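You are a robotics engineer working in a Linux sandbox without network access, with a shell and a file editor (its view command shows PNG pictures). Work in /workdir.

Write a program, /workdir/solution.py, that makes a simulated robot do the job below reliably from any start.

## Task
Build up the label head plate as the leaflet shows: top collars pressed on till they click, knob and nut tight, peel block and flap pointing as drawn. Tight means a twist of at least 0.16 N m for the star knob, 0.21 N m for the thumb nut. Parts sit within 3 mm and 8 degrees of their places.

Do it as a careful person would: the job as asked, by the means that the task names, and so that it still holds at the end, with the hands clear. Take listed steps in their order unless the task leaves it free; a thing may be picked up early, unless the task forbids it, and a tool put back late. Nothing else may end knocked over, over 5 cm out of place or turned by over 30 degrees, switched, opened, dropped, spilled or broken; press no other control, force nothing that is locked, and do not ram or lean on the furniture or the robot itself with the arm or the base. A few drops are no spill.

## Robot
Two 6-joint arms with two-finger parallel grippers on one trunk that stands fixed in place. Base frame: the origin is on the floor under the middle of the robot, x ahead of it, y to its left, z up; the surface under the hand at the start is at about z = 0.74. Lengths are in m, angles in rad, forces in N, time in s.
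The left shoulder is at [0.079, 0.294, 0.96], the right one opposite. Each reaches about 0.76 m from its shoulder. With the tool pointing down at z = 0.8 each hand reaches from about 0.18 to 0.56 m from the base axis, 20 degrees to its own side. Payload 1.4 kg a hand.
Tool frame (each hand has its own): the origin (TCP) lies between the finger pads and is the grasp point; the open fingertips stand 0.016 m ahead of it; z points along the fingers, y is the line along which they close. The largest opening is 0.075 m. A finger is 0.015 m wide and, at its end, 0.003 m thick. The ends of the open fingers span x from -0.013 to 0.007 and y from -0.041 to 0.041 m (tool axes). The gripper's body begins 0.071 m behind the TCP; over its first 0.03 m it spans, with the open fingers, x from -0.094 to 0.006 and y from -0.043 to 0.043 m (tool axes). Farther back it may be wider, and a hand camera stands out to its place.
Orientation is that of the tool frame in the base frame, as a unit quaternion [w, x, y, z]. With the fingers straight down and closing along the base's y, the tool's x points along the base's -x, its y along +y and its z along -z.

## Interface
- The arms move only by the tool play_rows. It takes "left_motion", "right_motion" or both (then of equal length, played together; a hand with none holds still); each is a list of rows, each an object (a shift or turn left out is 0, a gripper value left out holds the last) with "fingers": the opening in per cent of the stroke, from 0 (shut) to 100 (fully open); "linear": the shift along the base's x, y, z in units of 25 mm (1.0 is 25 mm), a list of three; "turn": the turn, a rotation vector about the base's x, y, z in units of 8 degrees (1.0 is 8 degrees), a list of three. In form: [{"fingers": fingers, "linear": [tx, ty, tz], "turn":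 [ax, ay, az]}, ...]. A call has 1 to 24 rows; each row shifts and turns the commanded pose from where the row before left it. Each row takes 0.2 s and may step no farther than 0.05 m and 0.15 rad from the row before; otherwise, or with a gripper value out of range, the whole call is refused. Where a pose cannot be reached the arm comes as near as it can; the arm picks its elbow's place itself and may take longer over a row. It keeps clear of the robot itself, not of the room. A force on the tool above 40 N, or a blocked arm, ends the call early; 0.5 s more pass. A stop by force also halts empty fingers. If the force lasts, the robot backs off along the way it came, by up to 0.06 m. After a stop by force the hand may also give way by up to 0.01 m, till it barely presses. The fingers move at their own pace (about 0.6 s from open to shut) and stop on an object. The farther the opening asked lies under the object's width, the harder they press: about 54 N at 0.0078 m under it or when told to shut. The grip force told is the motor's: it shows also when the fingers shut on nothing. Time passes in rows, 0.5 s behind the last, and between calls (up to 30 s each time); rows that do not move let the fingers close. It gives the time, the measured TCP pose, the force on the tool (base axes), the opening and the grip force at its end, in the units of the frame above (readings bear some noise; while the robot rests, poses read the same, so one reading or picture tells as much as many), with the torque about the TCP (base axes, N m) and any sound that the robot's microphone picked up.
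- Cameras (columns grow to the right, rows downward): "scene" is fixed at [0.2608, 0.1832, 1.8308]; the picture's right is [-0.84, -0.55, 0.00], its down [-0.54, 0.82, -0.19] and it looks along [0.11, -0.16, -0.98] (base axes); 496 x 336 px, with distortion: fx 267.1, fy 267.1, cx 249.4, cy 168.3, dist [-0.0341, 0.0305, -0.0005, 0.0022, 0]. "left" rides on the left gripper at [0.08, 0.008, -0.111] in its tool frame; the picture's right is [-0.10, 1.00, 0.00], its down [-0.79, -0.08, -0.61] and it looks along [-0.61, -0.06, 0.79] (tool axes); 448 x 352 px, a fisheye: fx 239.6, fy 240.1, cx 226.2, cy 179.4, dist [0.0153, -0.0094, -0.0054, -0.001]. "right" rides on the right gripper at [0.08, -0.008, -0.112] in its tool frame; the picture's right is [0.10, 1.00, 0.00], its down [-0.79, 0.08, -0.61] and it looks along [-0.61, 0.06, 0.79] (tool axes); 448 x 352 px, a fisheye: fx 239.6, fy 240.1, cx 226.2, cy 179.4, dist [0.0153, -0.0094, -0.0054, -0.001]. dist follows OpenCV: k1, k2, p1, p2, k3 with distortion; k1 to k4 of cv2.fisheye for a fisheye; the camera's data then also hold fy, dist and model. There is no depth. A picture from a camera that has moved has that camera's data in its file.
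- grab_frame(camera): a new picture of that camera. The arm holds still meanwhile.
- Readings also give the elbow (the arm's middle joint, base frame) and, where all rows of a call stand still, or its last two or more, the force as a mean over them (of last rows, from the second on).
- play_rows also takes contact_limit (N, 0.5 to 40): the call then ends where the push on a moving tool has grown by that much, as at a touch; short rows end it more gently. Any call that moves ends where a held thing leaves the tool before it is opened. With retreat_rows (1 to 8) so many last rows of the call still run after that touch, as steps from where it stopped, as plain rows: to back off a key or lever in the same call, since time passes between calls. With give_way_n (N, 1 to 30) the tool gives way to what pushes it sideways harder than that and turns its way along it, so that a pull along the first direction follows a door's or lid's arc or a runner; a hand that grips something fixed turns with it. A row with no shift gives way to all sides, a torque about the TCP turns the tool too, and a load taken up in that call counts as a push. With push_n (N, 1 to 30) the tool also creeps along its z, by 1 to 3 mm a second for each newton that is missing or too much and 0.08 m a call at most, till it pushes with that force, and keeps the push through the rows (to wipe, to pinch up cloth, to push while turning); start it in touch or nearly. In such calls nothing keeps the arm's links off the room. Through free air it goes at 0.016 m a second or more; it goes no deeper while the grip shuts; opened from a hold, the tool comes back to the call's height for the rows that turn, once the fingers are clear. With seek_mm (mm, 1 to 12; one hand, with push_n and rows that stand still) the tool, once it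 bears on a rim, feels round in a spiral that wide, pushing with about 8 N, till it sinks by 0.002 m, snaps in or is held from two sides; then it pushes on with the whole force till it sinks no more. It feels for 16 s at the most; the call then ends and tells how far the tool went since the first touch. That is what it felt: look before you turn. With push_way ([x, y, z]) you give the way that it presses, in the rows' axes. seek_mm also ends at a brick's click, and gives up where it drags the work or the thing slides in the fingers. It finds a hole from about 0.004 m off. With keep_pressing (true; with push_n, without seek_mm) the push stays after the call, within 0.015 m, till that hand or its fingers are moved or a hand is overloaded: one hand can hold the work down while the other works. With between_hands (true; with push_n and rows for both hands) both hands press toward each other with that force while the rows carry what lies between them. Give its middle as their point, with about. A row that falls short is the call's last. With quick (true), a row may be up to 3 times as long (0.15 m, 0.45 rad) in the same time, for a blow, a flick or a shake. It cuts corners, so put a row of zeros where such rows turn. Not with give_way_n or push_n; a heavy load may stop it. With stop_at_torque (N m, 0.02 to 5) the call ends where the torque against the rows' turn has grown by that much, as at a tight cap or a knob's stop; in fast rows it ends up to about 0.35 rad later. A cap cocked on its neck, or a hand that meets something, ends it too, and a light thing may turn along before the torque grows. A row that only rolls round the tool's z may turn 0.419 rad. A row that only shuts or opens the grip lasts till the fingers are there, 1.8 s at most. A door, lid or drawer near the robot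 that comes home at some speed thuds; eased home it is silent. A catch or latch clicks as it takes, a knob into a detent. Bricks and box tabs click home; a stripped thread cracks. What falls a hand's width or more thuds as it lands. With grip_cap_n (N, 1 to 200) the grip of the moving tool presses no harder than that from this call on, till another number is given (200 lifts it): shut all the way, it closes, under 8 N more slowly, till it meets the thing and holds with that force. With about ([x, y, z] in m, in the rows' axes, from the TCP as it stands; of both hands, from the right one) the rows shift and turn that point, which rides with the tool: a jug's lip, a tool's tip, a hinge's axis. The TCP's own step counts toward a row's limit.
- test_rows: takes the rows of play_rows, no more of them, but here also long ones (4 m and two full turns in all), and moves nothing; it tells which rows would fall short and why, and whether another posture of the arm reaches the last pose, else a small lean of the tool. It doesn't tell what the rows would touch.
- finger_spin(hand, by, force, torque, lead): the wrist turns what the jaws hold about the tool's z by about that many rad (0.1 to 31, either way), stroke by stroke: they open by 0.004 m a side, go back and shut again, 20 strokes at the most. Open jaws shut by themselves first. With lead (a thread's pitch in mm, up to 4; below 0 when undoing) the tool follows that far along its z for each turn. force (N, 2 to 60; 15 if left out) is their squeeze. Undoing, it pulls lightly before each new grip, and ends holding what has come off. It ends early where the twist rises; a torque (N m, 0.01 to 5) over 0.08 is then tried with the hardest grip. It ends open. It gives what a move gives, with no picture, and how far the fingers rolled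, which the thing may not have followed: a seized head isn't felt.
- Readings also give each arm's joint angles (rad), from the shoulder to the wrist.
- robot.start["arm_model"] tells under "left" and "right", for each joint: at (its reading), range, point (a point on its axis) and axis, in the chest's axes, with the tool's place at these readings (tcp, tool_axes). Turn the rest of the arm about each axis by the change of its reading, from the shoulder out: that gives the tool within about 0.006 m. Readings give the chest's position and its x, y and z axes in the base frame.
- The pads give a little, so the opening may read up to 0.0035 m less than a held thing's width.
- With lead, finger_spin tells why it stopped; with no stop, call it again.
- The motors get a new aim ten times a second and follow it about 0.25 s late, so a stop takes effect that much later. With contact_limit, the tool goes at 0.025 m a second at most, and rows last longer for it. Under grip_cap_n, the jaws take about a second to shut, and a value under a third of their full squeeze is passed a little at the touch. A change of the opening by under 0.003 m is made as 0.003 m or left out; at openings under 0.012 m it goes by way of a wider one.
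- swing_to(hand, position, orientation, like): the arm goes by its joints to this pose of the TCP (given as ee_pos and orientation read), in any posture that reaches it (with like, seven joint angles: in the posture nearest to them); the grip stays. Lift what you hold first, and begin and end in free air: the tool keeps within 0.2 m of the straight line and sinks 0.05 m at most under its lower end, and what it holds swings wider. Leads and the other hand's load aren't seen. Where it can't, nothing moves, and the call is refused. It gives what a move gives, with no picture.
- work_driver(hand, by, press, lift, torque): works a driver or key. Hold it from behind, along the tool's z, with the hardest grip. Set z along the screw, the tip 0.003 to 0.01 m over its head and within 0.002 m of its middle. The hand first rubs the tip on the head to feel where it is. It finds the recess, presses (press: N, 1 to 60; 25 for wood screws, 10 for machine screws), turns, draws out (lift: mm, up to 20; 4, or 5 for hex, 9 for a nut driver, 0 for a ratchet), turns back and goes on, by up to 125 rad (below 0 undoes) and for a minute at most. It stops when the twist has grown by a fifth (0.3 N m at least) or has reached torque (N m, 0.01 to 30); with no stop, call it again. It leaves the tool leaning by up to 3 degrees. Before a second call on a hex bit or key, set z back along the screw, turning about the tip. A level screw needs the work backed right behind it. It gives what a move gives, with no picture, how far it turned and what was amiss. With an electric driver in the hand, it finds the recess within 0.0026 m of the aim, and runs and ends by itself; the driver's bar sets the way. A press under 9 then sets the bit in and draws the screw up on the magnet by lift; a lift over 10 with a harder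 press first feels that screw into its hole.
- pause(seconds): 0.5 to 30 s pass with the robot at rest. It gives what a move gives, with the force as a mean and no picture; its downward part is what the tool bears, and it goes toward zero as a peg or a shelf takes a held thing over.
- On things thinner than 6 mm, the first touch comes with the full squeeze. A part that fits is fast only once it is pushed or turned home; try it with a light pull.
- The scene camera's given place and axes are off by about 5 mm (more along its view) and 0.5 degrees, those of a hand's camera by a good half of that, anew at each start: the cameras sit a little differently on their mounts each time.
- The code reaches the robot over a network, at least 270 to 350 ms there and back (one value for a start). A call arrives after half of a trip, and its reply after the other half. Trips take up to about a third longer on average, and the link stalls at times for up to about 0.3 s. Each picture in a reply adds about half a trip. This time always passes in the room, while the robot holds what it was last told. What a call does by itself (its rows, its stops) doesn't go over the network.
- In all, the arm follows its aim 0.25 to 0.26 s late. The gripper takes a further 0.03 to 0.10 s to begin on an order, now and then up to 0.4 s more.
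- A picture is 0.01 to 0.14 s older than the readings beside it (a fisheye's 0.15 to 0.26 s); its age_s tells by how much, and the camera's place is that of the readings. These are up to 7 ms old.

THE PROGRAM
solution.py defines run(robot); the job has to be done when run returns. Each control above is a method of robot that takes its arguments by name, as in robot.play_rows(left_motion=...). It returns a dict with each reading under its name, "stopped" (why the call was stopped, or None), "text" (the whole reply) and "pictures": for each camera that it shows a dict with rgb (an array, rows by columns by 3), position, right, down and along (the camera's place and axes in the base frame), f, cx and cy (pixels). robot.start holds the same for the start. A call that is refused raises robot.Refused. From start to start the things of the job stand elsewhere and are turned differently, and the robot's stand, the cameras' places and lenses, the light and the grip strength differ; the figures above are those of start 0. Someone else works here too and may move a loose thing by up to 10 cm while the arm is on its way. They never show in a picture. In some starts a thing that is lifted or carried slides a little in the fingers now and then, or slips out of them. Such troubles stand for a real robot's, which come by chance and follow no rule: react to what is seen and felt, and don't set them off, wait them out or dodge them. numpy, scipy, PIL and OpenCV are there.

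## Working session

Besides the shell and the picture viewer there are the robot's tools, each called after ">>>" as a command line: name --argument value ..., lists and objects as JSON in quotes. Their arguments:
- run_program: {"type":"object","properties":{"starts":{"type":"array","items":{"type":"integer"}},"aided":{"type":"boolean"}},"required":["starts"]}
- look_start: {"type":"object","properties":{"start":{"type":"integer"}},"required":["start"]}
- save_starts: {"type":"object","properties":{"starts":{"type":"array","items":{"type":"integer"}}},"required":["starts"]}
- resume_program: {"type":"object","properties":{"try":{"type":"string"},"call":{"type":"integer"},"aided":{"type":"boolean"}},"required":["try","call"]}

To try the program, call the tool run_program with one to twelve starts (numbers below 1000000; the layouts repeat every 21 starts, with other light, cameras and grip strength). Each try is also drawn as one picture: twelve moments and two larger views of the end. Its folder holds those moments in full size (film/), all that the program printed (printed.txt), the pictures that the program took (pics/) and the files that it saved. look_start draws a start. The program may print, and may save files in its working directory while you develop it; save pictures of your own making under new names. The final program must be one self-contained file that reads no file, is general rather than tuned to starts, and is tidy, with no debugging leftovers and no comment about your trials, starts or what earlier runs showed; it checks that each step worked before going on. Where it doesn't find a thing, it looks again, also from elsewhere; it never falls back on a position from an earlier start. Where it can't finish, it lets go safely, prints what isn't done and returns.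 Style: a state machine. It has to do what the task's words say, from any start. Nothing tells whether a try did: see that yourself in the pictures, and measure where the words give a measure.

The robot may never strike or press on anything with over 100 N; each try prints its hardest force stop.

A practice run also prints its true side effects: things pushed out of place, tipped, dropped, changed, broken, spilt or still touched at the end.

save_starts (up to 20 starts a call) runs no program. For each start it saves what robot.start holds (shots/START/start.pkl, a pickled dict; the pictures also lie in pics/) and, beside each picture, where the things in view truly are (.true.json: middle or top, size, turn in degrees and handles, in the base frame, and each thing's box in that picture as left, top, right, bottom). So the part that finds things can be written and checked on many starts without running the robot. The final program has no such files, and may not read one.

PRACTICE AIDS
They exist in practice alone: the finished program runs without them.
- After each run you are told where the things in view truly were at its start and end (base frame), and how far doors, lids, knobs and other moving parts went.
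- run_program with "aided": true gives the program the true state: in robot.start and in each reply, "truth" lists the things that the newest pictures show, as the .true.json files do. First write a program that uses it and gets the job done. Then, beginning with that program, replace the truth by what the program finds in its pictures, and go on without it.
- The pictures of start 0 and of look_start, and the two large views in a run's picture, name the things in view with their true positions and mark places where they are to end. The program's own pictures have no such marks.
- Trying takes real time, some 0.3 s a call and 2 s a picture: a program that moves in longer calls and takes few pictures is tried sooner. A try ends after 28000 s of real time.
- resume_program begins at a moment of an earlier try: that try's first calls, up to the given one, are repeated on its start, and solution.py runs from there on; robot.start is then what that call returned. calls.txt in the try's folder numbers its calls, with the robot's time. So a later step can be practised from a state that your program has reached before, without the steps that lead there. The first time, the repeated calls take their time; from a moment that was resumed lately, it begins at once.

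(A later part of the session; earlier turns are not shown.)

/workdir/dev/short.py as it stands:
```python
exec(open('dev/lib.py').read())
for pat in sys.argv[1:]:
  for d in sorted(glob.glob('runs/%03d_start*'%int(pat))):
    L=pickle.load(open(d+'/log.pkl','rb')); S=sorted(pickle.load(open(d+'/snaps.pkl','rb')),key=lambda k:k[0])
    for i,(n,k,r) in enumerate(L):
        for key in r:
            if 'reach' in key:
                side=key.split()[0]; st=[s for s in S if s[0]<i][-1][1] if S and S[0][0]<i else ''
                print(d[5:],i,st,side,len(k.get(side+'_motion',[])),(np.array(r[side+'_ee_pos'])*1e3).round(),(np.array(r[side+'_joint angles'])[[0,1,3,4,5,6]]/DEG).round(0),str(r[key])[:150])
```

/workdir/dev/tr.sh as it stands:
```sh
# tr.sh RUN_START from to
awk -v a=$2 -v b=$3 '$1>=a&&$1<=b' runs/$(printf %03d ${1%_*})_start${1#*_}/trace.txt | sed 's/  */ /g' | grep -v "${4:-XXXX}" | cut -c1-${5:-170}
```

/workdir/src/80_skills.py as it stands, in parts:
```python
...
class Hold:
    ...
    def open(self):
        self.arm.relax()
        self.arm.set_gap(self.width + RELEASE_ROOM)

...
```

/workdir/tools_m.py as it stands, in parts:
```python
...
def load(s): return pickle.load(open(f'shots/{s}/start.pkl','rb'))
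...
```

>>> run_program --starts '[27,28,30,31,32,75,34,35]' --aided true

```text
start 27: the program ran to its end; ended at 1897 s after 813 calls; force stops 0; side effects: none; picture: runs/036_start27/film.png
truly, at the start (base frame, m): label head plate middle [0.525, 0.066, 0.774], turned -90.0 degrees; flat collar middle [0.495, 0.459, 0.75], turned -95.0 degrees; guide roller middle [0.563, 0.453, 0.757], turned -95.0 degrees; flat collar middle [0.489, 0.394, 0.75], turned -95.0 degrees; guide roller middle [0.557, 0.387, 0.757], turned -95.0 degrees; flat collar middle [0.483, 0.328, 0.75], turned -95.0 degrees; guide roller middle [0.551, 0.322, 0.757], turned -95.0 degrees; drive roller middle [0.486, -0.227, 0.761], turned -78.0 degrees; clamp disc middle [0.501, -0.291, 0.748], turned -78.0 degrees; peel block middle [0.56, -0.247, 0.753], turned -78.0 degrees; wipe-down flap middle [0.623, -0.224, 0.757], turned -78.0 degrees; clip-on collar middle [0.631, 0.447, 0.753], turned -5.0 degrees; clip-on collar middle [0.625, 0.381, 0.753], turned -5.0 degrees; clip-on collar middle [0.619, 0.316, 0.753], turned -5.0 degrees; star knob middle [0.514, -0.352, 0.753], turned 12.0 degrees; thumb nut middle [0.644, -0.328, 0.752], turned 12.0 degrees
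truly, at the end (base frame, m): label head plate middle [0.354, 0.013, 0.774], turned -96.0 degrees; flat collar middle [0.321, 0.095, 0.761], turned -179.0 degrees; guide roller middle [0.402, 0.03, 0.78], turned -147.0 degrees; flat collar middle [0.413, 0.125, 0.761], turned -132.0 degrees; flat collar middle [0.402, 0.03, 0.761], turned -87.0 degrees; guide roller middle [0.412, 0.125, 0.78], turned -130.0 degrees; drive roller middle [0.387, -0.083, 0.772], turned -97.0 degrees; peel block middle [0.307, -0.014, 0.764], turned -96.0 degrees; wipe-down flap middle [0.296, -0.117, 0.768], turned -96.0 degrees; clip-on collar middle [0.402, 0.03, 0.803], turned -57.0 degrees; clip-on collar middle [0.321, 0.095, 0.803], turned -52.0 degrees; clip-on collar middle [0.412, 0.125, 0.803], turned -30.0 degrees; star knob middle [0.387, -0.083, 0.808], turned 144.0 degrees; thumb nut middle [0.305, -0.032, 0.781], turned 79.0 degrees
calls 814 pics 320 t 1896.6 real 2114

start 28: the program ran to its end; ended at 2024 s after 902 calls; force stops 0; side effects: none; picture: runs/036_start28/film.png
truly, at the start (base frame, m): label head plate middle [0.354, -0.184, 0.774], turned 156.0 degrees; flat collar middle [0.477, 0.241, 0.75], turned -105.0 degrees; guide roller middle [0.543, 0.224, 0.757], turned -105.0 degrees; flat collar middle [0.46, 0.177, 0.75], turned -105.0 degrees; guide roller middle [0.526, 0.16, 0.757], turned -105.0 degrees; flat collar middle [0.444, 0.113, 0.75], turned -105.0 degrees; guide roller middle [0.509, 0.096, 0.757], turned -105.0 degrees; drive roller middle [0.372, -0.441, 0.761], turned -97.0 degrees; clamp disc middle [0.363, -0.507, 0.748], turned -97.0 degrees; peel block middle [0.435, -0.485, 0.753], turned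 -97.0 degrees; wipe-down flap middle [0.501, -0.484, 0.757], turned -97.0 degrees; clip-on collar middle [0.608, 0.207, 0.753], turned -15.0 degrees; clip-on collar middle [0.592, 0.143, 0.753], turned -15.0 degrees; clip-on collar middle [0.575, 0.079, 0.753], turned -15.0 degrees; star knob middle [0.356, -0.568, 0.753], turned -7.0 degrees; thumb nut middle [0.486, -0.589, 0.752], turned -7.0 degrees
truly, at the end (base frame, m): label head plate middle [0.369, -0.111, 0.774], turned -87.0 degrees; flat collar middle [0.324, -0.035, 0.761], turned -157.0 degrees; flat collar middle [0.41, 0.009, 0.761], turned -130.0 degrees; guide roller middle [0.41, 0.009, 0.78], turned -133.0 degrees; flat collar middle [0.414, -0.087, 0.761], turned -101.0 degrees; guide roller middle [0.414, -0.087, 0.78], turned -127.0 degrees; drive roller middle [0.416, -0.201, 0.772], turned -87.0 degrees; peel block middle [0.327, -0.144, 0.764], turned -87.0 degrees; wipe-down flap middle [0.332, -0.248, 0.768], turned -87.0 degrees; clip-on collar middle [0.324, -0.035, 0.803], turned -62.0 degrees; clip-on collar middle [0.41, 0.009, 0.803], turned -105.0 degrees; clip-on collar middle [0.414, -0.087, 0.803], turned -37.0 degrees; star knob middle [0.416, -0.201, 0.808], turned 95.0 degrees; thumb nut middle [0.328, -0.163, 0.781], turned 79.0 degrees; drive parts tray middle [0.429, -0.511, 0.746], turned -97.0 degrees
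calls 903 pics 407 t 2024.0 real 2140

start 30: the program ran to its end; ended at 2177 s after 935 calls; force stops 0; side effects: none; picture: runs/036_start30/film.png
truly, at the start (base frame, m): label head plate middle [0.573, 0.031, 0.774], turned -11.0 degrees; flat collar middle [0.502, 0.375, 0.75], turned -101.0 degrees; guide roller middle [0.568, 0.361, 0.757], turned -101.0 degrees; flat collar middle [0.489, 0.31, 0.75], turned -101.0 degrees; guide roller middle [0.555, 0.296, 0.757], turned -101.0 degrees; flat collar middle [0.475, 0.245, 0.75], turned -101.0 degrees; guide roller middle [0.542, 0.232, 0.757], turned -101.0 degrees; drive roller middle [0.44, -0.281, 0.761], turned -57.0 degrees; clamp disc middle [0.476, -0.337, 0.748], turned -57.0 degrees; peel block middle [0.517, -0.275, 0.753], turned -57.0 degrees; wipe-down flap middle [0.568, -0.231, 0.757], turned -57.0 degrees; clip-on collar middle [0.635, 0.348, 0.753], turned -11.0 degrees; clip-on collar middle [0.622, 0.283, 0.753], turned -11.0 degrees; clip-on collar middle [0.609, 0.218, 0.753], turned -11.0 degrees; star knob middle [0.509, -0.389, 0.753], turned 33.0 degrees; thumb nut middle [0.623, -0.321, 0.752], turned 33.0 degrees
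truly, at the end (base frame, m): label head plate middle [0.365, 0.002, 0.774], turned -77.0 degrees; flat collar middle [0.307, 0.069, 0.761], turned -170.0 degrees; guide roller middle [0.405, 0.034, 0.78], turned -144.0 degrees; flat collar middle [0.384, 0.127, 0.761], turned -132.0 degrees; guide roller middle [0.307, 0.069, 0.78], turned -145.0 degrees; flat collar middle [0.405, 0.034, 0.761], turned -149.0 degrees; guide roller middle [0.384, 0.127, 0.78], turned -125.0 degrees; drive roller middle [0.427, -0.078, 0.772], turned 10.0 degrees; peel block middle [0.33, -0.038, 0.764], turned -77.0 degrees; wipe-down flap middle [0.353, -0.139, 0.768], turned -77.0 degrees; clip-on collar middle [0.405, 0.034, 0.803], turned -61.0 degrees; clip-on collar middle [0.384, 0.128, 0.803], turned -40.0 degrees; clip-on collar middle [0.307, 0.069, 0.803], turned -58.0 degrees; star knob middle [0.427, -0.078, 0.808], turned 123.0 degrees; thumb nut middle [0.333, -0.056, 0.781], turned 96.0 degrees
calls 936 pics 395 t 2176.6 real 2260

start 31: the program ran to its end; ended at 1920 s after 825 calls; force stops 0; side effects: none; picture: runs/036_start31/film.png
truly, at the start (base frame, m): label head plate middle [0.334, -0.187, 0.774], turned -15.0 degrees; flat collar middle [0.408, 0.176, 0.75], turned -76.0 degrees; guide roller middle [0.474, 0.193, 0.757], turned -76.0 degrees; flat collar middle [0.424, 0.112, 0.75], turned -76.0 degrees; guide roller middle [0.49, 0.129, 0.757], turned -76.0 degrees; flat collar middle [0.441, 0.048, 0.75], turned -76.0 degrees; guide roller middle [0.507, 0.065, 0.757], turned -76.0 degrees; drive roller middle [0.356, -0.431, 0.761], turned -101.0 degrees; clamp disc middle [0.343, -0.496, 0.748], turned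 -101.0 degrees; peel block middle [0.416, -0.479, 0.753], turned -101.0 degrees; wipe-down flap middle [0.482, -0.483, 0.757], turned -101.0 degrees; clip-on collar middle [0.54, 0.21, 0.753], turned 14.0 degrees; clip-on collar middle [0.556, 0.146, 0.753], turned 14.0 degrees; clip-on collar middle [0.573, 0.082, 0.753], turned 14.0 degrees; star knob middle [0.331, -0.556, 0.753], turned -11.0 degrees; thumb nut middle [0.46, -0.586, 0.752], turned -11.0 degrees
truly, at the end (base frame, m): label head plate middle [0.359, -0.068, 0.774], turned -53.0 degrees; flat collar middle [0.279, -0.031, 0.761], turned -115.0 degrees; flat collar middle [0.324, 0.054, 0.761], turned -116.0 degrees; guide roller middle [0.279, -0.031, 0.78], turned -115.0 degrees; flat collar middle [0.382, -0.023, 0.761], turned -107.0 degrees; guide roller middle [0.382, -0.023, 0.78], turned -95.0 degrees; drive roller middle [0.448, -0.116, 0.772], turned -54.0 degrees; clamp disc middle [0.447, -0.116, 0.793], turned -14.0 degrees; peel block middle [0.343, -0.119, 0.764], turned -53.0 degrees; wipe-down flap middle [0.406, -0.202, 0.768], turned -53.0 degrees; clip-on collar middle [0.324, 0.054, 0.803], turned -20.0 degrees; clip-on collar middle [0.278, -0.031, 0.803], turned -25.0 degrees; clip-on collar middle [0.382, -0.022, 0.803], turned -9.0 degrees; star knob middle [0.448, -0.116, 0.808], turned 97.0 degrees; thumb nut middle [0.354, -0.134, 0.781], turned 75.0 degrees; drive parts tray middle [0.408, -0.505, 0.746], turned -101.0 degrees
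calls 826 pics 344 t 1919.6 real 2215

start 32: the program ran to its end; ended at 3801 s after 1328 calls; force stops 0; side effects: none; picture: runs/036_start32/film.png
truly, at the start (base frame, m): label head plate middle [0.447, -0.141, 0.774], turned -174.0 degrees; flat collar middle [0.513, 0.254, 0.75], turned -117.0 degrees; guide roller middle [0.574, 0.223, 0.757], turned -117.0 degrees; flat collar middle [0.484, 0.195, 0.75], turned -117.0 degrees; guide roller middle [0.545, 0.164, 0.757], turned -117.0 degrees; flat collar middle [0.454, 0.136, 0.75], turned -117.0 degrees; guide roller middle [0.515, 0.105, 0.757], turned -117.0 degrees; drive roller middle [0.446, -0.405, 0.761], turned -84.0 degrees; clamp disc middle [0.453, -0.471, 0.748], turned -84.0 degrees; peel block middle [0.517, -0.433, 0.753], turned -84.0 degrees; wipe-down flap middle [0.582, -0.416, 0.757], turned -84.0 degrees; clip-on collar middle [0.635, 0.193, 0.753], turned -27.0 degrees; clip-on collar middle [0.605, 0.134, 0.753], turned -27.0 degrees; clip-on collar middle [0.576, 0.075, 0.753], turned -27.0 degrees; star knob middle [0.46, -0.532, 0.753], turned 6.0 degrees; thumb nut middle [0.592, -0.521, 0.752], turned 6.0 degrees
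truly, at the end (base frame, m): label head plate middle [0.339, -0.074, 0.774], turned -90.0 degrees; flat collar middle [0.385, 0.044, 0.761], turned -167.0 degrees; flat collar middle [0.385, -0.052, 0.761], turned -125.0 degrees; flat collar middle [0.297, 0.004, 0.761], turned 173.0 degrees; drive roller middle [0.382, -0.166, 0.772], turned 3.0 degrees; clamp disc middle [0.382, -0.165, 0.793], turned -8.0 degrees; peel block middle [0.295, -0.106, 0.764], turned -90.0 degrees; wipe-down flap middle [0.296, -0.21, 0.768], turned -90.0 degrees; clip-on collar middle [0.297, 0.004, 0.803], turned -63.0 degrees; clip-on collar middle [0.385, 0.044, 0.803], turned -47.0 degrees; clip-on collar middle [0.385, -0.052, 0.803], turned -6.0 degrees; star knob middle [0.382, -0.166, 0.808], turned 63.0 degrees; thumb nut middle [0.296, -0.124, 0.781], turned 98.0 degrees; drive parts tray middle [0.518, -0.459, 0.746], turned -84.0 degrees
calls 1329 pics 595 t 3801.2 real 4786

start 75: the program ran to its end; ended at 1936 s after 853 calls; force stops 0; side effects: none; picture: runs/036_start75/film.png
truly, at the start (base frame, m): label head plate middle [0.363, -0.194, 0.774], turned -10.0 degrees; flat collar middle [0.375, 0.114, 0.75], turned -71.0 degrees; guide roller middle [0.439, 0.136, 0.757], turned -71.0 degrees; flat collar middle [0.396, 0.051, 0.75], turned -71.0 degrees; guide roller middle [0.461, 0.074, 0.757], turned -71.0 degrees; flat collar middle [0.418, -0.011, 0.75], turned -71.0 degrees; guide roller middle [0.482, 0.011, 0.757], turned -71.0 degrees; drive roller middle [0.279, -0.466, 0.761], turned -60.0 degrees; clamp disc middle [0.312, -0.523, 0.748], turned -60.0 degrees; peel block middle [0.355, -0.463, 0.753], turned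 -60.0 degrees; wipe-down flap middle [0.408, -0.422, 0.757], turned -60.0 degrees; clip-on collar middle [0.503, 0.158, 0.753], turned 19.0 degrees; clip-on collar middle [0.525, 0.096, 0.753], turned 19.0 degrees; clip-on collar middle [0.547, 0.034, 0.753], turned 19.0 degrees; star knob middle [0.343, -0.577, 0.753], turned 30.0 degrees; thumb nut middle [0.459, -0.514, 0.752], turned 30.0 degrees
truly, at the end (base frame, m): label head plate middle [0.377, -0.157, 0.774], turned -33.0 degrees; flat collar middle [0.383, -0.107, 0.761], turned -95.0 degrees; flat collar middle [0.303, -0.054, 0.761], turned -104.0 degrees; guide roller middle [0.288, -0.15, 0.78], turned -96.0 degrees; flat collar middle [0.288, -0.15, 0.761], turned -94.0 degrees; guide roller middle [0.383, -0.107, 0.78], turned -79.0 degrees; drive roller middle [0.477, -0.172, 0.772], turned -32.0 degrees; clamp disc middle [0.476, -0.172, 0.793], turned -3.0 degrees; peel block middle [0.379, -0.211, 0.764], turned -33.0 degrees; wipe-down flap middle [0.467, -0.268, 0.768], turned -32.0 degrees; clip-on collar middle [0.303, -0.054, 0.803], turned -34.0 degrees; clip-on collar middle [0.288, -0.15, 0.803], turned -22.0 degrees; clip-on collar middle [0.383, -0.107, 0.803], turned -5.0 degrees; star knob middle [0.477, -0.172, 0.808], turned 137.0 degrees; thumb nut middle [0.395, -0.221, 0.781], turned 97.0 degrees; drive parts tray middle [0.367, -0.487, 0.746], turned -60.0 degrees
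calls 854 pics 363 t 1936.3 real 2123

start 34: the program ran to its end; ended at 2455 s after 1077 calls; force stops 0; side effects: none; picture: runs/036_start34/film.png
truly, at the start (base frame, m): label head plate middle [0.613, -0.034, 0.774], turned 9.0 degrees; flat collar middle [0.436, 0.267, 0.75], turned -59.0 degrees; guide roller middle [0.494, 0.303, 0.757], turned -59.0 degrees; flat collar middle [0.47, 0.211, 0.75], turned -59.0 degrees; guide roller middle [0.528, 0.246, 0.757], turned -59.0 degrees; flat collar middle [0.504, 0.154, 0.75], turned -59.0 degrees; guide roller middle [0.562, 0.19, 0.757], turned -59.0 degrees; drive roller middle [0.467, -0.331, 0.761], turned -52.0 degrees; clamp disc middle [0.508, -0.383, 0.748], turned -52.0 degrees; peel block middle [0.543, -0.317, 0.753], turned -52.0 degrees; wipe-down flap middle [0.589, -0.269, 0.757], turned -52.0 degrees; clip-on collar middle [0.552, 0.338, 0.753], turned 31.0 degrees; clip-on collar middle [0.586, 0.281, 0.753], turned 31.0 degrees; clip-on collar middle [0.621, 0.225, 0.753], turned 31.0 degrees; star knob middle [0.546, -0.432, 0.753], turned 38.0 degrees; thumb nut middle [0.652, -0.354, 0.752], turned 38.0 degrees
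truly, at the end (base frame, m): label head plate middle [0.384, -0.001, 0.774], turned -79.0 degrees; flat collar middle [0.425, 0.029, 0.761], turned -51.0 degrees; flat collar middle [0.328, 0.068, 0.761], turned -154.0 degrees; flat collar middle [0.407, 0.123, 0.761], turned -74.0 degrees; guide roller middle [0.425, 0.029, 0.78], turned -87.0 degrees; drive roller middle [0.443, -0.083, 0.772], turned 13.0 degrees; clamp disc middle [0.443, -0.084, 0.793], turned -15.0 degrees; peel block middle [0.347, -0.04, 0.764], turned -79.0 degrees; wipe-down flap middle [0.367, -0.142, 0.768], turned -79.0 degrees; clip-on collar middle [0.425, 0.029, 0.803], turned 30.0 degrees; clip-on collar middle [0.407, 0.124, 0.803], turned -3.0 degrees; clip-on collar middle [0.328, 0.068, 0.803], turned -12.0 degrees; star knob middle [0.443, -0.083, 0.808], turned 130.0 degrees; thumb nut middle [0.35, -0.058, 0.781], turned -99.0 degrees
 841 1818 LOST thumb nut 1 
calls 1078 pics 481 t 2455.2 real 2649

start 35: the program ran to its end; ended at 2184 s after 929 calls; force stops 0; side effects: none; picture: runs/036_start35/film.png
truly, at the start (base frame, m): label head plate middle [0.328, -0.18, 0.774], turned -148.0 degrees; flat collar middle [0.355, 0.23, 0.75], turned -109.0 degrees; guide roller middle [0.419, 0.207, 0.757], turned -109.0 degrees; flat collar middle [0.334, 0.167, 0.75], turned -109.0 degrees; guide roller middle [0.398, 0.145, 0.757], turned -109.0 degrees; flat collar middle [0.312, 0.105, 0.75], turned -109.0 degrees; guide roller middle [0.377, 0.083, 0.757], turned -109.0 degrees; drive roller middle [0.428, -0.425, 0.761], turned -121.0 degrees; clamp disc middle [0.394, -0.481, 0.748], turned -121.0 degrees; peel block middle [0.467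, -0.49, 0.753], turned -121.0 degrees; wipe-down flap middle [0.529, -0.517, 0.757], turned -121.0 degrees; clip-on collar middle [0.484, 0.185, 0.753], turned -19.0 degrees; clip-on collar middle [0.462, 0.123, 0.753], turned -19.0 degrees; clip-on collar middle [0.441, 0.061, 0.753], turned -19.0 degrees; star knob middle [0.361, -0.534, 0.753], turned -31.0 degrees; thumb nut middle [0.472, -0.606, 0.752], turned -31.0 degrees
truly, at the end (base frame, m): label head plate middle [0.357, -0.143, 0.774], turned -95.0 degrees; flat collar middle [0.323, -0.062, 0.761], turned -146.0 degrees; guide roller middle [0.323, -0.062, 0.78], turned -160.0 degrees; flat collar middle [0.405, -0.126, 0.761], turned -143.0 degrees; guide roller middle [0.414, -0.03, 0.78], turned -122.0 degrees; flat collar middle [0.414, -0.03, 0.761], turned -162.0 degrees; guide roller middle [0.405, -0.126, 0.78], turned -135.0 degrees; drive roller middle [0.39, -0.239, 0.772], turned -95.0 degrees; clamp disc middle [0.39, -0.239, 0.793], turned -113.0 degrees; peel block middle [0.311, -0.171, 0.764], turned -95.0 degrees; wipe-down flap middle [0.3, -0.274, 0.768], turned -95.0 degrees; clip-on collar middle [0.414, -0.03, 0.803], turned -49.0 degrees; clip-on collar middle [0.323, -0.062, 0.803], turned -50.0 degrees; clip-on collar middle [0.405, -0.126, 0.803], turned -30.0 degrees; star knob middle [0.39, -0.239, 0.808], turned 72.0 degrees; thumb nut middle [0.309, -0.189, 0.781], turned 54.0 degrees
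calls 930 pics 404 t 2183.9 real 2258
```

```bash
cd /workdir; cat dev/sum.py | head -30; python dev/sum.py 36; python dev/short.py 36 | tail -20
```

```text
# sum.py RUN... : one line per step: states visited
import sys,re,glob
for pat in sys.argv[1:]:
  for d in sorted(glob.glob('runs/%03d_start%s'%(int(pat.split('_')[0]),pat.split('_')[1] if '_' in pat else '*'))):
    out=[];cur=[];name=None
    for l in open(d+'/trace.txt'):
        m=re.match(r'\s*(\d+)\s+(\d+) ([A-Z_]+) ([a-z -]*?) ?(\d+)',l)
        if 'STOPPED' in l: cur.append('!%s:%s'%(l.split()[0],'left' if 'left the tool' in l else l.split('STOPPED')[1].strip()[:60]))
        elif 'heard' in l and 'snap' not in l: cur.append('(%s)'%l.split('heard')[1].strip())
        elif 'sits False' in l: cur.append('nosit')
        elif m:
            s=m.group(3)
            if s=='CHOOSE' and m.group(5)=='1' or s=='FINISH': out.append((name,cur)); cur=[]; name=m.group(4)[:5]+'@'+m.group(1)
            cur.append(s)
    out.append((name,cur)); res=[]
    for name,cur in out:
        c={}
        for s in cur: c[s]=c.get(s,0)+1
        odd=['%s%s'%(s.lower(),n if n>1 else '') for s,n in c.items() if (n>1 and s not in('CHOOSE','REGRIP')) or s not in 'FINISH CHOOSE PICK CARRY INSERT SEAT PRESS ENGAGE REGRIP TURN TIGHTEN RELEASE VERIFY CALIBRATE SURVEY'.split()]
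        if odd: res.append('%s[%s]'%(name or '',' '.join(odd)))
    print(d[5:],' '.join(res))
036_start27 [find_plate3 calibrate2 arrange3] flat @143[lift] flat @169[lift] flat @197[lift] guide@220[lift] guide@242[pick2 lift] guide@271[lift nosit] clip-@296[lift] clip-@325[lift] clip-@356[lift press2 !394:stopped in row 7 (left hand): the arm was blocked; the comma] drive@400[lift] clamp@437[lift insert2] star @470[lift turn12] peel @609[lift] thumb@640[lift turn12] flap@773[lift]
036_start28 [find_plate5 calibrate2 arrange5 !100:stopped in row 13 (right hand): the arm was blocked; the com !103:stopped in row 17 (right hand): the arm was blocked; the com !179:stopped in row 9 (right hand): the arm was blocked; the comm !182:stopped in row 18 (right hand): the arm was blocked; the com] flat @222[lift] flat @247[lift] flat @275[lift] guide@303[lift] guide@329[lift] guide@354[lift] clip-@381[pick2 search lift] clip-@443[lift] clip-@473[lift] drive@506[lift] clamp@542[lift] star @570[lift turn12 nosit] peel @706[lift] thumb@736[lift turn12] flap@871[lift]
036_start30 [find_plate8 calibrate2 arrange8 !217:stopped in row 8 (left hand): the arm was blocked; the comma] flat @276[lift] flat @300[lift] flat @326[lift] guide@351[lift] guide@376[lift] guide@401[lift] clip-@427[lift] clip-@458[lift] clip-@487[lift] drive@518[lift] clamp@558[lift] star @585[lift turn12] peel @713[lift insert4] thumb@768[lift turn12] flap@905[lift]
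036_start31 [find_plate3 calibrate2 arrange3] flat @155[lift] flat @178[lift] flat @203[lift] guide@226[lift] guide@252[lift] guide@281[lift] clip-@308[lift insert2] clip-@345[lift] clip-@376[lift] drive@405[lift] clamp@442[lift] star @470[lift turn12] peel @603[lift insert2] thumb@644[!645:short row 22 (row 22: joint 4 at its end (1 is at the should lift turn12] flap@794[lift]
036_start32 [find_plate5 calibrate2 arrange5] flat @210[pick2 lift] flat @237[lift] flat @262[lift] guide@290[lift] guide@318[lift] guide@344[lift] clip-@369[lift] clip-@400[lift press2 !426:short row 4 (row 4: the arm would meet the robot's body; sho !429:short row 1 (row 1: the arm would meet the robot's body; sho] clip-@435[lift] drive@469[lift] clamp@507[lift] star @537[lift turn12] peel @676[search7 pick6 lift] thumb@1116[lift insert5 turn12] flap@1295[lift]
036_start34 [find_plate10 calibrate2 arrange10 !122:stopped in row 11 (right hand): the arm was blocked; the com !124:stopped in row 17 (right hand): the arm was blocked; the com !248:stopped in row 8 (left hand): the arm was blocked; the comma] flat @316[pick2 lift] flat @346[lift] flat @377[lift] guide@405[lift] guide@431[lift] guide@460[lift] clip-@489[lift] clip-@519[lift] clip-@553[lift] drive@588[lift] clamp@632[lift] star @657[lift turn12] peel @796[lift] thumb@828[pick3 lift3 !841:left lost search2 set_down turn12] flap@1046[lift]
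036_start35 [find_plate6 calibrate2 arrange6] flat @239[lift] flat @271[lift] flat @297[lift] guide@331[lift] guide@357[pick2 search lift] guide@404[lift insert2] clip-@437[lift] clip-@467[lift] clip-@499[lift] drive@534[lift] clamp@563[lift] star @590[lift turn12] peel @725[lift] thumb@756[lift turn12] flap@896[lift]
036_start75 [find_plate3 calibrate2 arrange3] flat @150[lift] flat @177[lift] flat @208[lift] guide@236[lift] guide@265[pick2 lift] guide@298[lift] clip-@324[lift] clip-@355[lift] clip-@385[lift] drive@416[lift] clamp@447[lift] star @475[lift turn12] peel @611[lift insert5] thumb@674[lift insert2 turn12] flap@822[lift]
036_start31 645 PICK right 24 [ 477. -542.  864.] [-32.  72.  18.  88.  87.   6.] row 22 (row 22: joint 4 at its end (1 is at the shoulder); short by 0.011 m and 0.017 rad)
036_start32 426 PRESS left 10 [298.  14. 814.] [ 51.  18. 128.   4.  94.   7.] row 4 (row 4: the arm would meet the robot's body; short by 0.005 m and 0.017 rad)
036_start32 429 PRESS left 10 [298.  13. 814.] [ 51.  18. 128.   4.  94.   7.] row 1 (row 1: the arm would meet the robot's body; short by 0.003 m and 0.017 rad)
```

```bash
cd /workdir && sh dev/tr.sh 36_27 385 400 "" 200; sh dev/tr.sh 36_32 418 435 "" 200; echo; sh dev/tr.sh 36_32 676 1116 "see . plate[^|]*$\|cpu" 200 | sed 's/see . plate[^|]*|/see/' | grep -v "strays 1 $" | head -120
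```

```text
 387 853 press 0.0 at[-0.4 -0.8 40.1] lean0.5 yaw-0.3 gap20.1 F[-2.9 3.4 4.6] M0.00
 388 853 see l plate T n81(92) q0.98 s0.3 err[ 2.6 -6.1 -0.7] yaw0.3 lean0/0 | clip- T n93 q0.84 s0.9 c0.3 err[ 2.1 -6.2 1.1] yaw-0.0 lean0/0
 388 853 PRESS clip-on collar 2 
 394 869 STOPPED stopped in row 7 (left hand): the arm was blocked; the commanded pose is now the measured one
 394 869 press 0.0 at[ 0. -0.6 40. ] lean0.2 yaw-0.1 gap20.1 F[-0.5 1.6 5.1] M0.05
 396 875 resists_pull 1.0 at[-0.3 -0.9 40.4] lean0.4 yaw-0.1 gap20.1 F[-0.1 -0.4 2.8] M0.05
 396 875 RELEASE clip-on collar 1 
 398 879 VERIFY clip-on collar 1 
 400 879 see l plate T n94(100) q0.98 s1.1 err[ 2.6 -6.1 -0.7] yaw0.3 lean0/0
 400 879 sits True n121 q0.78 s1.0 c0.2 share 1.00 z1.5 err[ 2.5 -6.7 -1.2] yaw0.0 lean0/0
 400 879 CHOOSE drive roller 1 
 400 879 PICK drive roller 1 right tilt0 swing15 [ 489.7 -234.8 744. ]
 419 863 see l plate F n105(125) q0.81 s0.5/n105(125) q0.81 s0.4 err[ 3.2 -1.2 0. ] yaw0.0 lean0/0 | clip- T n91 q0.69 s0.5 c0.4/n91 q0.65 s0.8 c0.4 err[ 2.5 -1.5 0.1] yaw0.0 lean0/0
 422 867 see l plate T n112(124) q0.88 s1.3 err[ 3.2 -1.2 0. ] yaw0.0 lean0/0 | clip- T n92 q0.70 s0.4 c0.4/n92 q0.65 s1.1 c0.4 err[ 3.2 -1.5 0.8] yaw-0.0 lean0/0
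 422 867 hover at[-0.4 0.3 58.3] lean0.2 yaw-0.2 gap20.3 F[-0.3 0.6 1.6] M0.01
 424 877 wriggle at[-0.8 -0.5 40.5] lean0.3 yaw0.2 gap20.3 F[-0.5 0. 1.9] M-0.06
 424 877 SEAT clip-on collar 1 
 424 877 PRESS clip-on collar 1 
 426 881 STOPPED short row 4 (row 4: the arm would meet the robot's body; short by 0.005 m and 0.017 rad)
 426 881 press 0.0 at[-2.8 -1.9 38.6] lean0.7 yaw0.2 gap20.3 F[-1.8 1.5 14.2] M-0.01
 428 881 see l plate F n123(139) q0.83 s4.0/n122(137) q0.84 s3.2 err[ 3.2 -1.2 0. ] yaw0.0 lean0/0 | clip- T n92 q0.72 s0.6 c0.4/n92 q0.70 s0.3 c0.4 err[ 1.4 1.4 -1.3] yaw-0.0 lean1/0
 428 881 PRESS clip-on collar 2 
 429 884 STOPPED short row 1 (row 1: the arm would meet the robot's body; short by 0.003 m and 0.017 rad)
 429 884 press 0.0 at[-2.6 -1.5 38.6] lean0.6 yaw0.1 gap20.3 F[ 0.2 0.8 15.7] M-0.04
 431 889 resists_pull 1.0 at[-3.1 -0.9 38.9] lean0.7 yaw0.2 gap20.3 F[ 0.3 -0.3 15.6] M0.00
 431 889 RELEASE clip-on collar 1 
 432 891 heard snap
 433 894 VERIFY clip-on collar 1 
 435 894 see l plate T n104(125) q0.93 s1.8 err[ 3.2 -1.2 0. ] yaw-0.0 lean0/0
 435 894 sits True n110 q0.74 s0.6 c0.6 share 0.89 z1.7 err[ 2.9 -1.8 -0.6] yaw-0.0 lean0/0
 435 894 CHOOSE clip-on collar 1 
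 435 894 PICK clip-on collar 1 left tilt33 swing-45 [578.4 75.6 744. ]

 676 1479 sits True n78 q0.76 s1.1 c0.1 share 1.00 z0.4 err[ 2.9 -1.5 -0.4] yaw0.3 lean0/0
 676 1479 CHOOSE peel block 1 
 676 1479 SEARCH peel block 1 
 682 1494 strays 1 0.55[222. 87.1 764.1] l100
 694 1542 strays 3 
 700 1578 strays 1 0.70[ 261.9 -138.4 780.4] l80 0.67[149.6 -22.3 764.2] l101
 710 1610 strays 3 0.69[ 266.1 -136.9 773.4] l83 0.67[ 266.3 -138.7 772.8] l83
 720 1659 strays 6 0.59[ 265.8 -148.5 773.9] l106 0.58[ 263.9 -147.1 779.4] l81
 720 1659 CHOOSE peel block 2 
 720 1659 PICK peel block 1 left tilt12 swing-26 [ 274. -183.4 782.5]
 727 1697 see peel F n189 q0.40 s1.2 c1.2/n189 q0.24 s3.2 c1.2 err[-239.3 214.5 38.5] yaw173.4 lean106/0
 730 1701 see peel F n189 q0.35 s0.8 c1.2/n189 q0.25 s2.3 c1.1 err[-239.3 214.5 38.5] yaw173.4 lean106/0
 733 1704 see peel F n183 q0.30 s1.5 c1.2/n189 q0.24 s2.8 c0.9 err[-239.3 214.5 38.5] yaw173.4 lean106/0
 735 1709 close False gap0.0 
 737 1714 SEARCH peel block 2 
 750 1751 strays 3 0.57[ 265.3 -145. 775.8] l83
 759 1795 strays 6 0.64[ 266.4 -141.1 771.1] l83 0.64[ 266.4 -141.5 771.5] l83
 759 1795 CHOOSE peel block 3 
 759 1795 PICK peel block 2 left tilt12 swing-25 [ 258. -177. 770.9]
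 766 1833 see peel T n92 q0.74 s3.7 c1.2/n98 q0.40 s3.0 c1.3 err[-253.7 218.7 26.7] yaw174.9 lean91/0
 769 1837 see peel T n86 q0.59 s5.6 c1.1/n84 q0.73 s3.9 c1.1 err[-252.3 222.6 23.5] yaw175.2 lean91/0
 772 1841 see peel T n82 q0.60 s5.6 c0.8/n81 q0.67 s3.6 c0.9 err[-250.8 223.5 21.2] yaw175.6 lean91/0
 774 1846 close False gap0.0 
 776 1851 SEARCH peel block 3 
 790 1887 strays 3 0.69[ 263.9 -142. 772. ] l84 0.66[ 263.8 -135.7 773. ] l82
 800 1936 strays 6 0.69[ 263.7 -136.8 774.6] l82 0.68[ 264. -137.8 772.1] l98
 800 1936 CHOOSE peel block 4 
 800 1936 PICK peel block 3 left tilt6 swing-26 [ 254.4 -172.3 778.6]
 807 1973 see peel F n185 q0.41 s2.3 c1.2/n181 q0.40 s1.7 c1.2 err[-258.9 225.6 34.6] yaw173.4 lean82/0
 810 1977 see peel F n175 q0.36 s2.8 c1.2/n177 q0.24 s1.6 c1.1 err[-258.9 225.6 34.6] yaw173.4 lean82/0
 813 1981 see peel F n183 q0.27 s1.8 c1.0/n178 q0.25 s4.1 c1.1 err[-258.9 225.6 34.6] yaw173.4 lean82/0
 814 1984 close False gap0.0 
 816 1988 SEARCH peel block 4 
 829 2025 strays 3 0.58[ 262.9 -140.7 776.1] l84
 840 2073 strays 6 
 843 2095 strays 1 0.58[342.6 36.3 780.8] l45
 855 2135 strays 3 
 855 2135 stock thut flap
 861 2176 stock thut flap
 864 2195 strays 1 0.69[149. 20.1 762.5] l101 0.69[ 261.2 -136.8 779.5] l80
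 871 2228 strays 1 0.83[185.5 38.9 768.5] l84 0.73[176.5 40.5 770.9] l90
 880 2256 strays 4 
 880 2256 stock thut flap
 885 2292 strays 1 0.80[ 263.9 -187.3 780.9] l84 0.78[ 264.3 -175.2 778.1] l83
 895 2322 strays 3 0.69[ 265.9 -138.7 770.3] l85 0.67[ 266.1 -137.5 768.9] l85
 905 2376 strays 6 0.56[ 264. -136.9 775.5] l78
 905 2376 CHOOSE peel block 5 
 905 2376 PICK peel block 4 left tilt12 swing-26 [ 255. -172.4 779.9]
 912 2420 see peel F n167 q0.44 s3.5 c1.1/n180 q0.23 s2.9 c1.2 err[-258.3 225.5 35.9] yaw173.8 lean78/0
 915 2424 see peel F n169 q0.34 s1.4 c0.7/n185 q0.19 s3.2 c1.0 err[-258.3 225.5 35.9] yaw173.8 lean78/0
 918 2428 see peel F n175 q0.27 s1.5 c1.2/n178 q0.28 s3.7 c1.1 err[-258.3 225.5 35.9] yaw173.8 lean78/0
 919 2431 close False gap0.0 
 921 2436 SEARCH peel block 5 
 935 2473 strays 3 
 938 2508 strays 1 0.64[343.3 45.9 775. ] l133 0.61[349.7 46.9 774.1] l47
 951 2551 strays 3 
 951 2551 stock thut flap
 957 2598 stock thut flap
 960 2622 strays 1 0.72[148.9 34.2 761.6] l101 0.72[148.9 5.2 761.7] l101
 966 2657 strays 1 0.61[ 16.3 -37.8 768.9] l34 0.61[ 15.2 -36.6 768.1] l146
 966 2657 strays 1 0.63[ 19. -33.9 770.6] l34 0.61[ 8.1 -38.3 763.3] l146
 966 2657 CHOOSE peel block 6 
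 966 2657 SEARCH peel block 6 
 979 2704 strays 3 0.66[ 263.7 -148.9 774.9] l80 0.66[ 263.5 -138.9 773.3] l98
 989 2757 strays 6 0.67[ 263. -137.1 775.7] l82 0.64[ 263. -137.2 775.7] l82
 989 2757 CHOOSE peel block 7 
 989 2757 PICK peel block 5 left tilt12 swing-26 [ 254. -172.6 778.9]
 996 2798 see peel T n178 q0.52 s2.7 c1.3/n100 q0.45 s2.9 c1.4 err[-260.4 226. 33.9] yaw174.1 lean89/0
 999 2802 see peel F n100 q0.36 s0.8 c1.2/n100 q0.36 s0.7 c1.2 err[-260.4 226. 33.9] yaw174.1 lean89/0
1002 2806 see peel F n101 q0.38 s1.3 c1.3/n101 q0.38 s0.8 c1.3 err[-260.5 226. 33.9] yaw174.1 lean89/0
1003 2808 close False gap0.0 
1005 2813 SEARCH peel block 7 
1020 2850 strays 3 0.56[ 263.1 -141.4 775.6] l84
1030 2904 strays 6 
1033 2930 stock thut flap
1036 2945 stock thut flap
1039 2966 strays 1 0.61[149.7 5.7 765.7] l101 0.60[ 261.2 -128.7 780.7] l100
1046 3002 stock thut flap
1052 3031 strays 1 0.78[ 264. -176.6 779.6] l97 0.78[ 264. -180.9 779.8] l97
1062 3062 strays 3 
1062 3062 stock thut flap
1065 3098 strays 1 0.96[ 521.5 -435.1 751.8] l0 0.96[ 521.5 -435.1 751.7] l0
1074 3127 strays 3 0.92[ 521.5 -435.7 751.5] l0 0.91[ 521.3 -435.2 751.6] l0
1084 3180 strays 6 0.94[ 521.3 -435.1 752.3] l0 0.94[ 521.3 -435.1 752.3] l0
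1084 3180 CHOOSE peel block 8 
1084 3180 PICK peel block 6 right tilt0 swing112 [ 517.1 -399.6 744. ]
1088 3223 stock peck thut flap
1091 3229 see peel T n157 q0.77 s1.2 c1.1/n157 q0.76 s0.6 c1.1 err[ 1.7 -0.9 -0.1] yaw0.7 lean0/0
1094 3233 see peel T n157 q0.79 s1.3 c1.5/n157 q0.78 s0.6 c1.5 err[ 1.7 -0.9 -0. ] yaw0.6 lean0/0
1096 3238 close True gap23.8 [ 0.4 -0. 8. ]
1096 3238 LIFT peel block 1 
1099 3241 see peel T n117 q0.83 s2.7 c1.2 err[ 0.4 -0.5 0.6] yaw0.5 lean2/2
1099 3241 CARRY peel block 1 
1103 3250 see peel T n117 q0.76 s0.8 c1.3/n117 q0.75 s0.5 c1.3 err[ 1.3 1.7 -0.9] yaw0.6 lean0/0
1103 3250 INSERT peel block 1 
1106 3254 see peel T n118 q0.80 s0.6 c1.3 err[ 1.6 1.4 -1.2] yaw0.4 lean0/0
1109 3258 see peel T n116 q0.70 s0.4 c1.3/n117 q0.78 s0.8 c1.2 err[ 1.2 1.5 -1.1] yaw0.4 lean0/0
1109 3258 hover at[-1.7 -0. 38.8] lean0.2 yaw-0.0 gap23.8 F[ 0. -0.3 -2.8] M0.02
1110 3265 wriggle at[ 0.9 0. 25.4] lean0.2 yaw0.0 gap23.8 F[-1.4 -1.5 -2.2] M0.01
1111 3271 wriggle at[ 0.6 0.9 17. ] lean0.3 yaw-0.2 gap23.8 F[ 0.8 1.1 -1.8] M0.00
1111 3271 SEAT peel block 1 
1112 3274 RELEASE peel block 1 
1114 3279 VERIFY peel block 1 
1116 3279 sits True n110 q0.97 s1.5 c0.2 share 0.70 z1.3 err[ 2.2 -1.3 0.1] yaw0.3 lean0/0
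1116 3279 CHOOSE thumb nut 1 
1116 3279 PICK thumb nut 1 right tilt28 swing-0 [ 594.7 -524.7 744. ]
```

```bash
cd /workdir && sh dev/tr.sh 36_28 381 425 "cpu" 200| sed 's/see . plate[^|]*|/see/'; sh dev/tr.sh 36_35 357 392 "cpu" 200| sed 's/see . plate[^|]*|/see/'
```

```text
 381 780 see l plate T n74(110) q1.00 s1.1 err[-8.6 -3.7 0.2] yaw0.5 lean0/0
 381 780 sits True n37 q0.85 s0.4 c0.4 share 0.49 z-0.1 err[-9. -3.9 0.1] yaw-0.0 lean0/0
 381 780 CHOOSE clip-on collar 1 
 381 780 PICK clip-on collar 1 left tilt22 swing-0 [582.6 141. 744. ]
 383 787 see l plate N n0 q0.00 s0.0 err[-8.6 -3.7 0.2] yaw0.5 lean0/0
 383 787 stock clar clar clar drer clsc stob thut flap
 385 792 see clip- F n122 q0.02 s0.1 c1.5/n121 q0.06 s2.0 c1.5 err[ 23.8 -57.4 0.5] yaw0.0 lean0/0
 387 795 see clip- F n122 q0.08 s0.9 c1.7/n112 q0.12 s2.9 c1.7 err[ 23.8 -57.4 0.5] yaw0.0 lean0/0
 389 799 SEARCH clip-on collar 1 
 391 802 see l plate N n5(29) q0.00 s0.0 err[-8.6 -3.7 0.2] yaw0.5 lean0/0
 394 808 see l plate N n0 q0.00 s0.0 err[-8.6 -3.7 0.2] yaw0.5 lean0/0
 398 818 see l plate T n50(116) q0.98 s0.6 err[-8.6 -3.7 0.2] yaw0.5 lean0/0
 398 818 strays 3 0.86[550.7 198.3 754.3] l0 0.85[550.8 198.4 754.9] l0
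 400 833 see l plate N n27(31) q1.00 s0.4 err[-8.6 -3.7 0.2] yaw0.5 lean0/0
 403 839 see l plate N n0 q0.00 s0.0 err[-8.6 -3.7 0.2] yaw0.5 lean0/0
 407 850 see l plate T n42(93) q1.00 s0.5 err[-8.6 -3.7 0.2] yaw0.5 lean0/0
 407 850 strays 6 0.88[550.9 197.4 754.5] l0 0.88[550.9 197.3 754.3] l0
 407 850 CHOOSE clip-on collar 2 
 407 850 PICK clip-on collar 2 left tilt8 swing60 [550.9 197.4 744. ]
 411 875 see l plate N n0 q0.00 s0.0 err[-8.6 -3.7 0.2] yaw0.5 lean0/0
 411 875 stock clar clar clar drer clsc stob thut flap
 414 880 see clip- T n123 q0.80 s0.8 c0.2/n123 q0.80 s0.5 c0.2 err[-9.3 -2. 0.6] yaw0.0 lean0/0
 417 884 see clip- T n121 q0.81 s1.0 c0.1 err[-9.5 -1.8 0.6] yaw0.0 lean0/0
 419 888 close True gap20.9 [ 0.1 0. 10.1]
 419 888 LIFT clip-on collar 1 
 422 891 see clip- T n79 q0.69 s0.5 c0.1/n79 q0.70 s0.3 c0.1 err[-9. -1.9 1. ] yaw-0.0 lean1/1
 422 891 CARRY clip-on collar 1 
 357 778 see l plate T n144 q0.99 s0.7 err[-8.6 0.7 0.1] yaw0.3 lean0/0
 357 778 sits True n39 q0.84 s0.9 c0.3 share 0.52 z0.8 err[-10.2 1.6 0. ] yaw0.0 lean0/0
 357 778 CHOOSE guide roller 1 
 357 778 PICK guide roller 1 left tilt0 swing0 [365.3 84. 744. ]
 359 783 see l plate T n103(123) q0.99 s1.5 err[-8.6 0.7 0.1] yaw0.3 lean0/0
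 359 783 stock guer guer clar clar clar drer clsc stob peck thut flap
 361 788 see guide F n74 q0.00 s0.0 c1.9/n74 q0.00 s0.0 c1.9 err[-37.7 -41.1 -0. ] yaw-0.0 lean0/0
 363 792 see guide F n74 q0.00 s0.0 c1.7/n74 q0.00 s0.0 c1.7 err[-37.7 -41.2 -0. ] yaw-0.0 lean0/0
 365 796 SEARCH guide roller 1 
 367 800 see l plate T n117(132) q1.00 s4.1 err[-8.6 0.7 0.1] yaw0.3 lean0/0
 369 805 see l plate T n64(68) q0.94 s1.0 err[-8.6 0.7 0.1] yaw0.3 lean0/0
 373 814 see l plate T n55 q0.98 s0.6 err[-8.6 0.7 0.1] yaw0.3 lean0/0
 373 814 strays 3 0.93[391.8 128.4 754.8] l1 0.91[391.8 128.4 754.9] l1
 375 826 see l plate T n130(161) q0.98 s1.2 err[-8.6 0.7 0.1] yaw0.3 lean0/0
 377 832 see l plate T n39 q1.00 s1.2 err[-8.6 0.7 0.1] yaw0.3 lean0/0
 381 842 see l plate T n91(154) q0.99 s0.9 err[-8.6 0.7 0.1] yaw0.3 lean0/0
 381 842 strays 6 0.99[392. 128.6 754.7] l0 0.98[392. 128.6 754.7] l0
 381 842 CHOOSE guide roller 2 
 381 842 PICK guide roller 2 left tilt0 swing15 [406.4 211. 743.9]
 385 859 see l plate T n38(44) q0.92 s1.2 err[-8.6 0.7 0. ] yaw0.3 lean0/0
 385 859 stock guer guer clar clar clar drer clsc stob peck thut flap
 387 865 see guide T n74 q0.84 s1.5 c0.5 err[-12.6 2.6 -0.1] yaw-0.0 lean0/0
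 389 868 see guide T n74 q0.60 s2.0 c0.7/n75 q0.81 s0.7 c0.6 err[-13. 3.8 -0.1] yaw0.0 lean0/0
 390 871 close True gap21.5 [ 0.2 0. 10.7]
 390 871 LIFT guide roller 1 
 392 874 see guide T n45 q0.87 s1.1 c0.7 err[-13.8 3.9 0.7] yaw-0.0 lean1/1
 392 874 CARRY guide roller 1 
```

```bash
cd /workdir && sh dev/tr.sh 36_27 372 388 "see" 200; grep -h "stock" runs/036_start32/trace.txt | awk '{s=($0 ~ /peck/); if (s!=p) print; p=s}' | cut -c1-150; python - <<'E'
import pickle,glob,re,collections
C=collections.OrderedDict()
for d in sorted(glob.glob('runs/036_*'))+['runs/034_start39']:
    L=pickle.load(open(d+'/log.pkl','rb'))
    for i,(n,k,r) in enumerate(L):
        s=r.get('stopped') or next((str(r[x]) for x in r if 'out of reach' in x),None)
        if s: C.setdefault(re.sub(r'[\d.]+','#',s),[]).append((d[-2:],i,r['text'][:400]))
for k,v in C.items(): print(len(v),k); print('    ',v[0][0],v[0][1],repr(v[0][2][:330]))
E
```

```text
 373 819 INSERT clip-on collar 1 
 378 826 hover at[-1.2 -0.2 57.4] lean0.1 yaw0.3 gap20.1 F[-0.2 0.5 0.7] M-0.01
 379 833 heard snap
 380 835 wriggle at[-1.3 -0.7 40.3] lean0.3 yaw-0.1 gap20.1 F[-0.7 0.1 3. ] M0.06
 380 835 SEAT clip-on collar 1 
 380 835 PRESS clip-on collar 1 
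 387 853 press 0.0 at[-0.4 -0.8 40.1] lean0.5 yaw-0.3 gap20.1 F[-2.9 3.4 4.6] M0.00
 388 853 PRESS clip-on collar 2 
  53  131   stock flar flar clar peck
 855 2135   stock thut flap
1088 3223   stock peck thut flap
1120 3290   stock thut flap
3 stopped in row # (left hand): the arm was blocked; the commanded pose is now the measured one
     27 394 't: 869.4\nleft_ee_pos: [0.4054, 0.0302, 0.8212]\nleft_orientation: [0.268, 0.361, 0.889, -0.09]\nleft_ft_force: [-0.5, 1.6, 5.1]\nleft_mean force: [-2.29, 1.51, 34.31]\nleft_moment: [0.02, 0.0, 0.05]\nleft_finger_gap: 0.0201\nleft_grasp_force: 56.1\nleft_joint angles: [0.663, 0.475, 0.0, 1.962, 0.134, 1.546, -0.101]\nleft_elbow: [0.171, '
18 stopped in row # (right hand): the torque grew by the amount asked; the commanded pose is now the measured one
     27 602 't: 1383.7\nleft_ee_pos: [0.1715, 0.5558, 0.9525]\nleft_orientation: [-0.017, -0.509, 0.86, 0.012]\nleft_ft_force: [-2.2, -2.9, -0.6]\nleft_moment: [-0.03, 0.02, -0.07]\nleft_finger_gap: 0.0323\nleft_grasp_force: 0.0\nleft_joint angles: [-1.127, 0.211, 0.0, 1.702, 1.243, 1.611, -0.058]\nleft_elbow: [0.0919, 0.368, 1.218]\nright_ee_pos: [0'
6 stopped in row # (right hand): the arm was blocked; the commanded pose is now the measured one
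     28 100 't: 245.1\nleft_ee_pos: [0.1875, 0.5638, 0.9489]\nleft_orientation: [0.024, -0.542, 0.84, 0.017]\nleft_ft_force: [0.6, -0.5, 1.0]\nleft_mean force: [0.12, -0.44, -0.32]\nleft_moment: [-0.02, 0.02, 0.02]\nleft_finger_gap: 0.0751\nleft_grasp_force: 0.0\nleft_joint angles: [-1.122, 0.197, 0.0, 1.723, 1.162, 1.574, 0.024]\nleft_elbow: [0.0909'
1 row # (row #: joint # at its end (# is at the shoulder); short by # m and # rad)
     31 645 't: 1463.8\nleft_ee_pos: [0.1854, 0.5623, 0.9538]\nleft_orientation: [0.019, -0.559, 0.829, 0.022]\nleft_ft_force: [1.0, -0.7, 0.5]\nleft_moment: [0.01, -0.02, -0.01]\nleft_finger_gap: 0.0327\nleft_grasp_force: 0.1\nleft_joint angles: [-1.124, 0.19, 0.0, 1.71, 1.185, 1.59, 0.063]\nleft_elbow: [0.09, 0.363, 1.219]\nright_ee_pos: [0.4767, -'
2 row # (row #: the arm would meet the robot's body; short by # m and # rad)
     32 426 't: 881.0\nleft_ee_pos: [0.2975, 0.0135, 0.8143]\nleft_orientation: [0.246, 0.356, 0.896, -0.101]\nleft_ft_force: [-1.8, 1.5, 14.2]\nleft_moment: [-0.03, -0.02, -0.01]\nleft_finger_gap: 0.0203\nleft_grasp_force: 53.1\nleft_joint angles: [0.892, 0.307, 0.0, 2.234, 0.066, 1.632, 0.117]\nleft_elbow: [0.123, 0.2218, 1.212]\nleft hand out of r'
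2 stopped in row # (right hand): the held thing left the tool; the commanded pose is now the measured one
     34 841 't: 1818.4\nleft_ee_pos: [0.1801, 0.5627, 0.9545]\nleft_orientation: [0.003, -0.525, 0.85, 0.027]\nleft_ft_force: [-0.5, 0.4, 0.2]\nleft_mean force: [-0.04, 0.15, 0.28]\nleft_moment: [0.01, -0.02, -0.01]\nleft_finger_gap: 0.0328\nleft_grasp_force: 0.0\nleft_joint angles: [-1.117, 0.202, 0.0, 1.698, 1.206, 1.613, -0.009]\nleft_elbow: [0.09'
```

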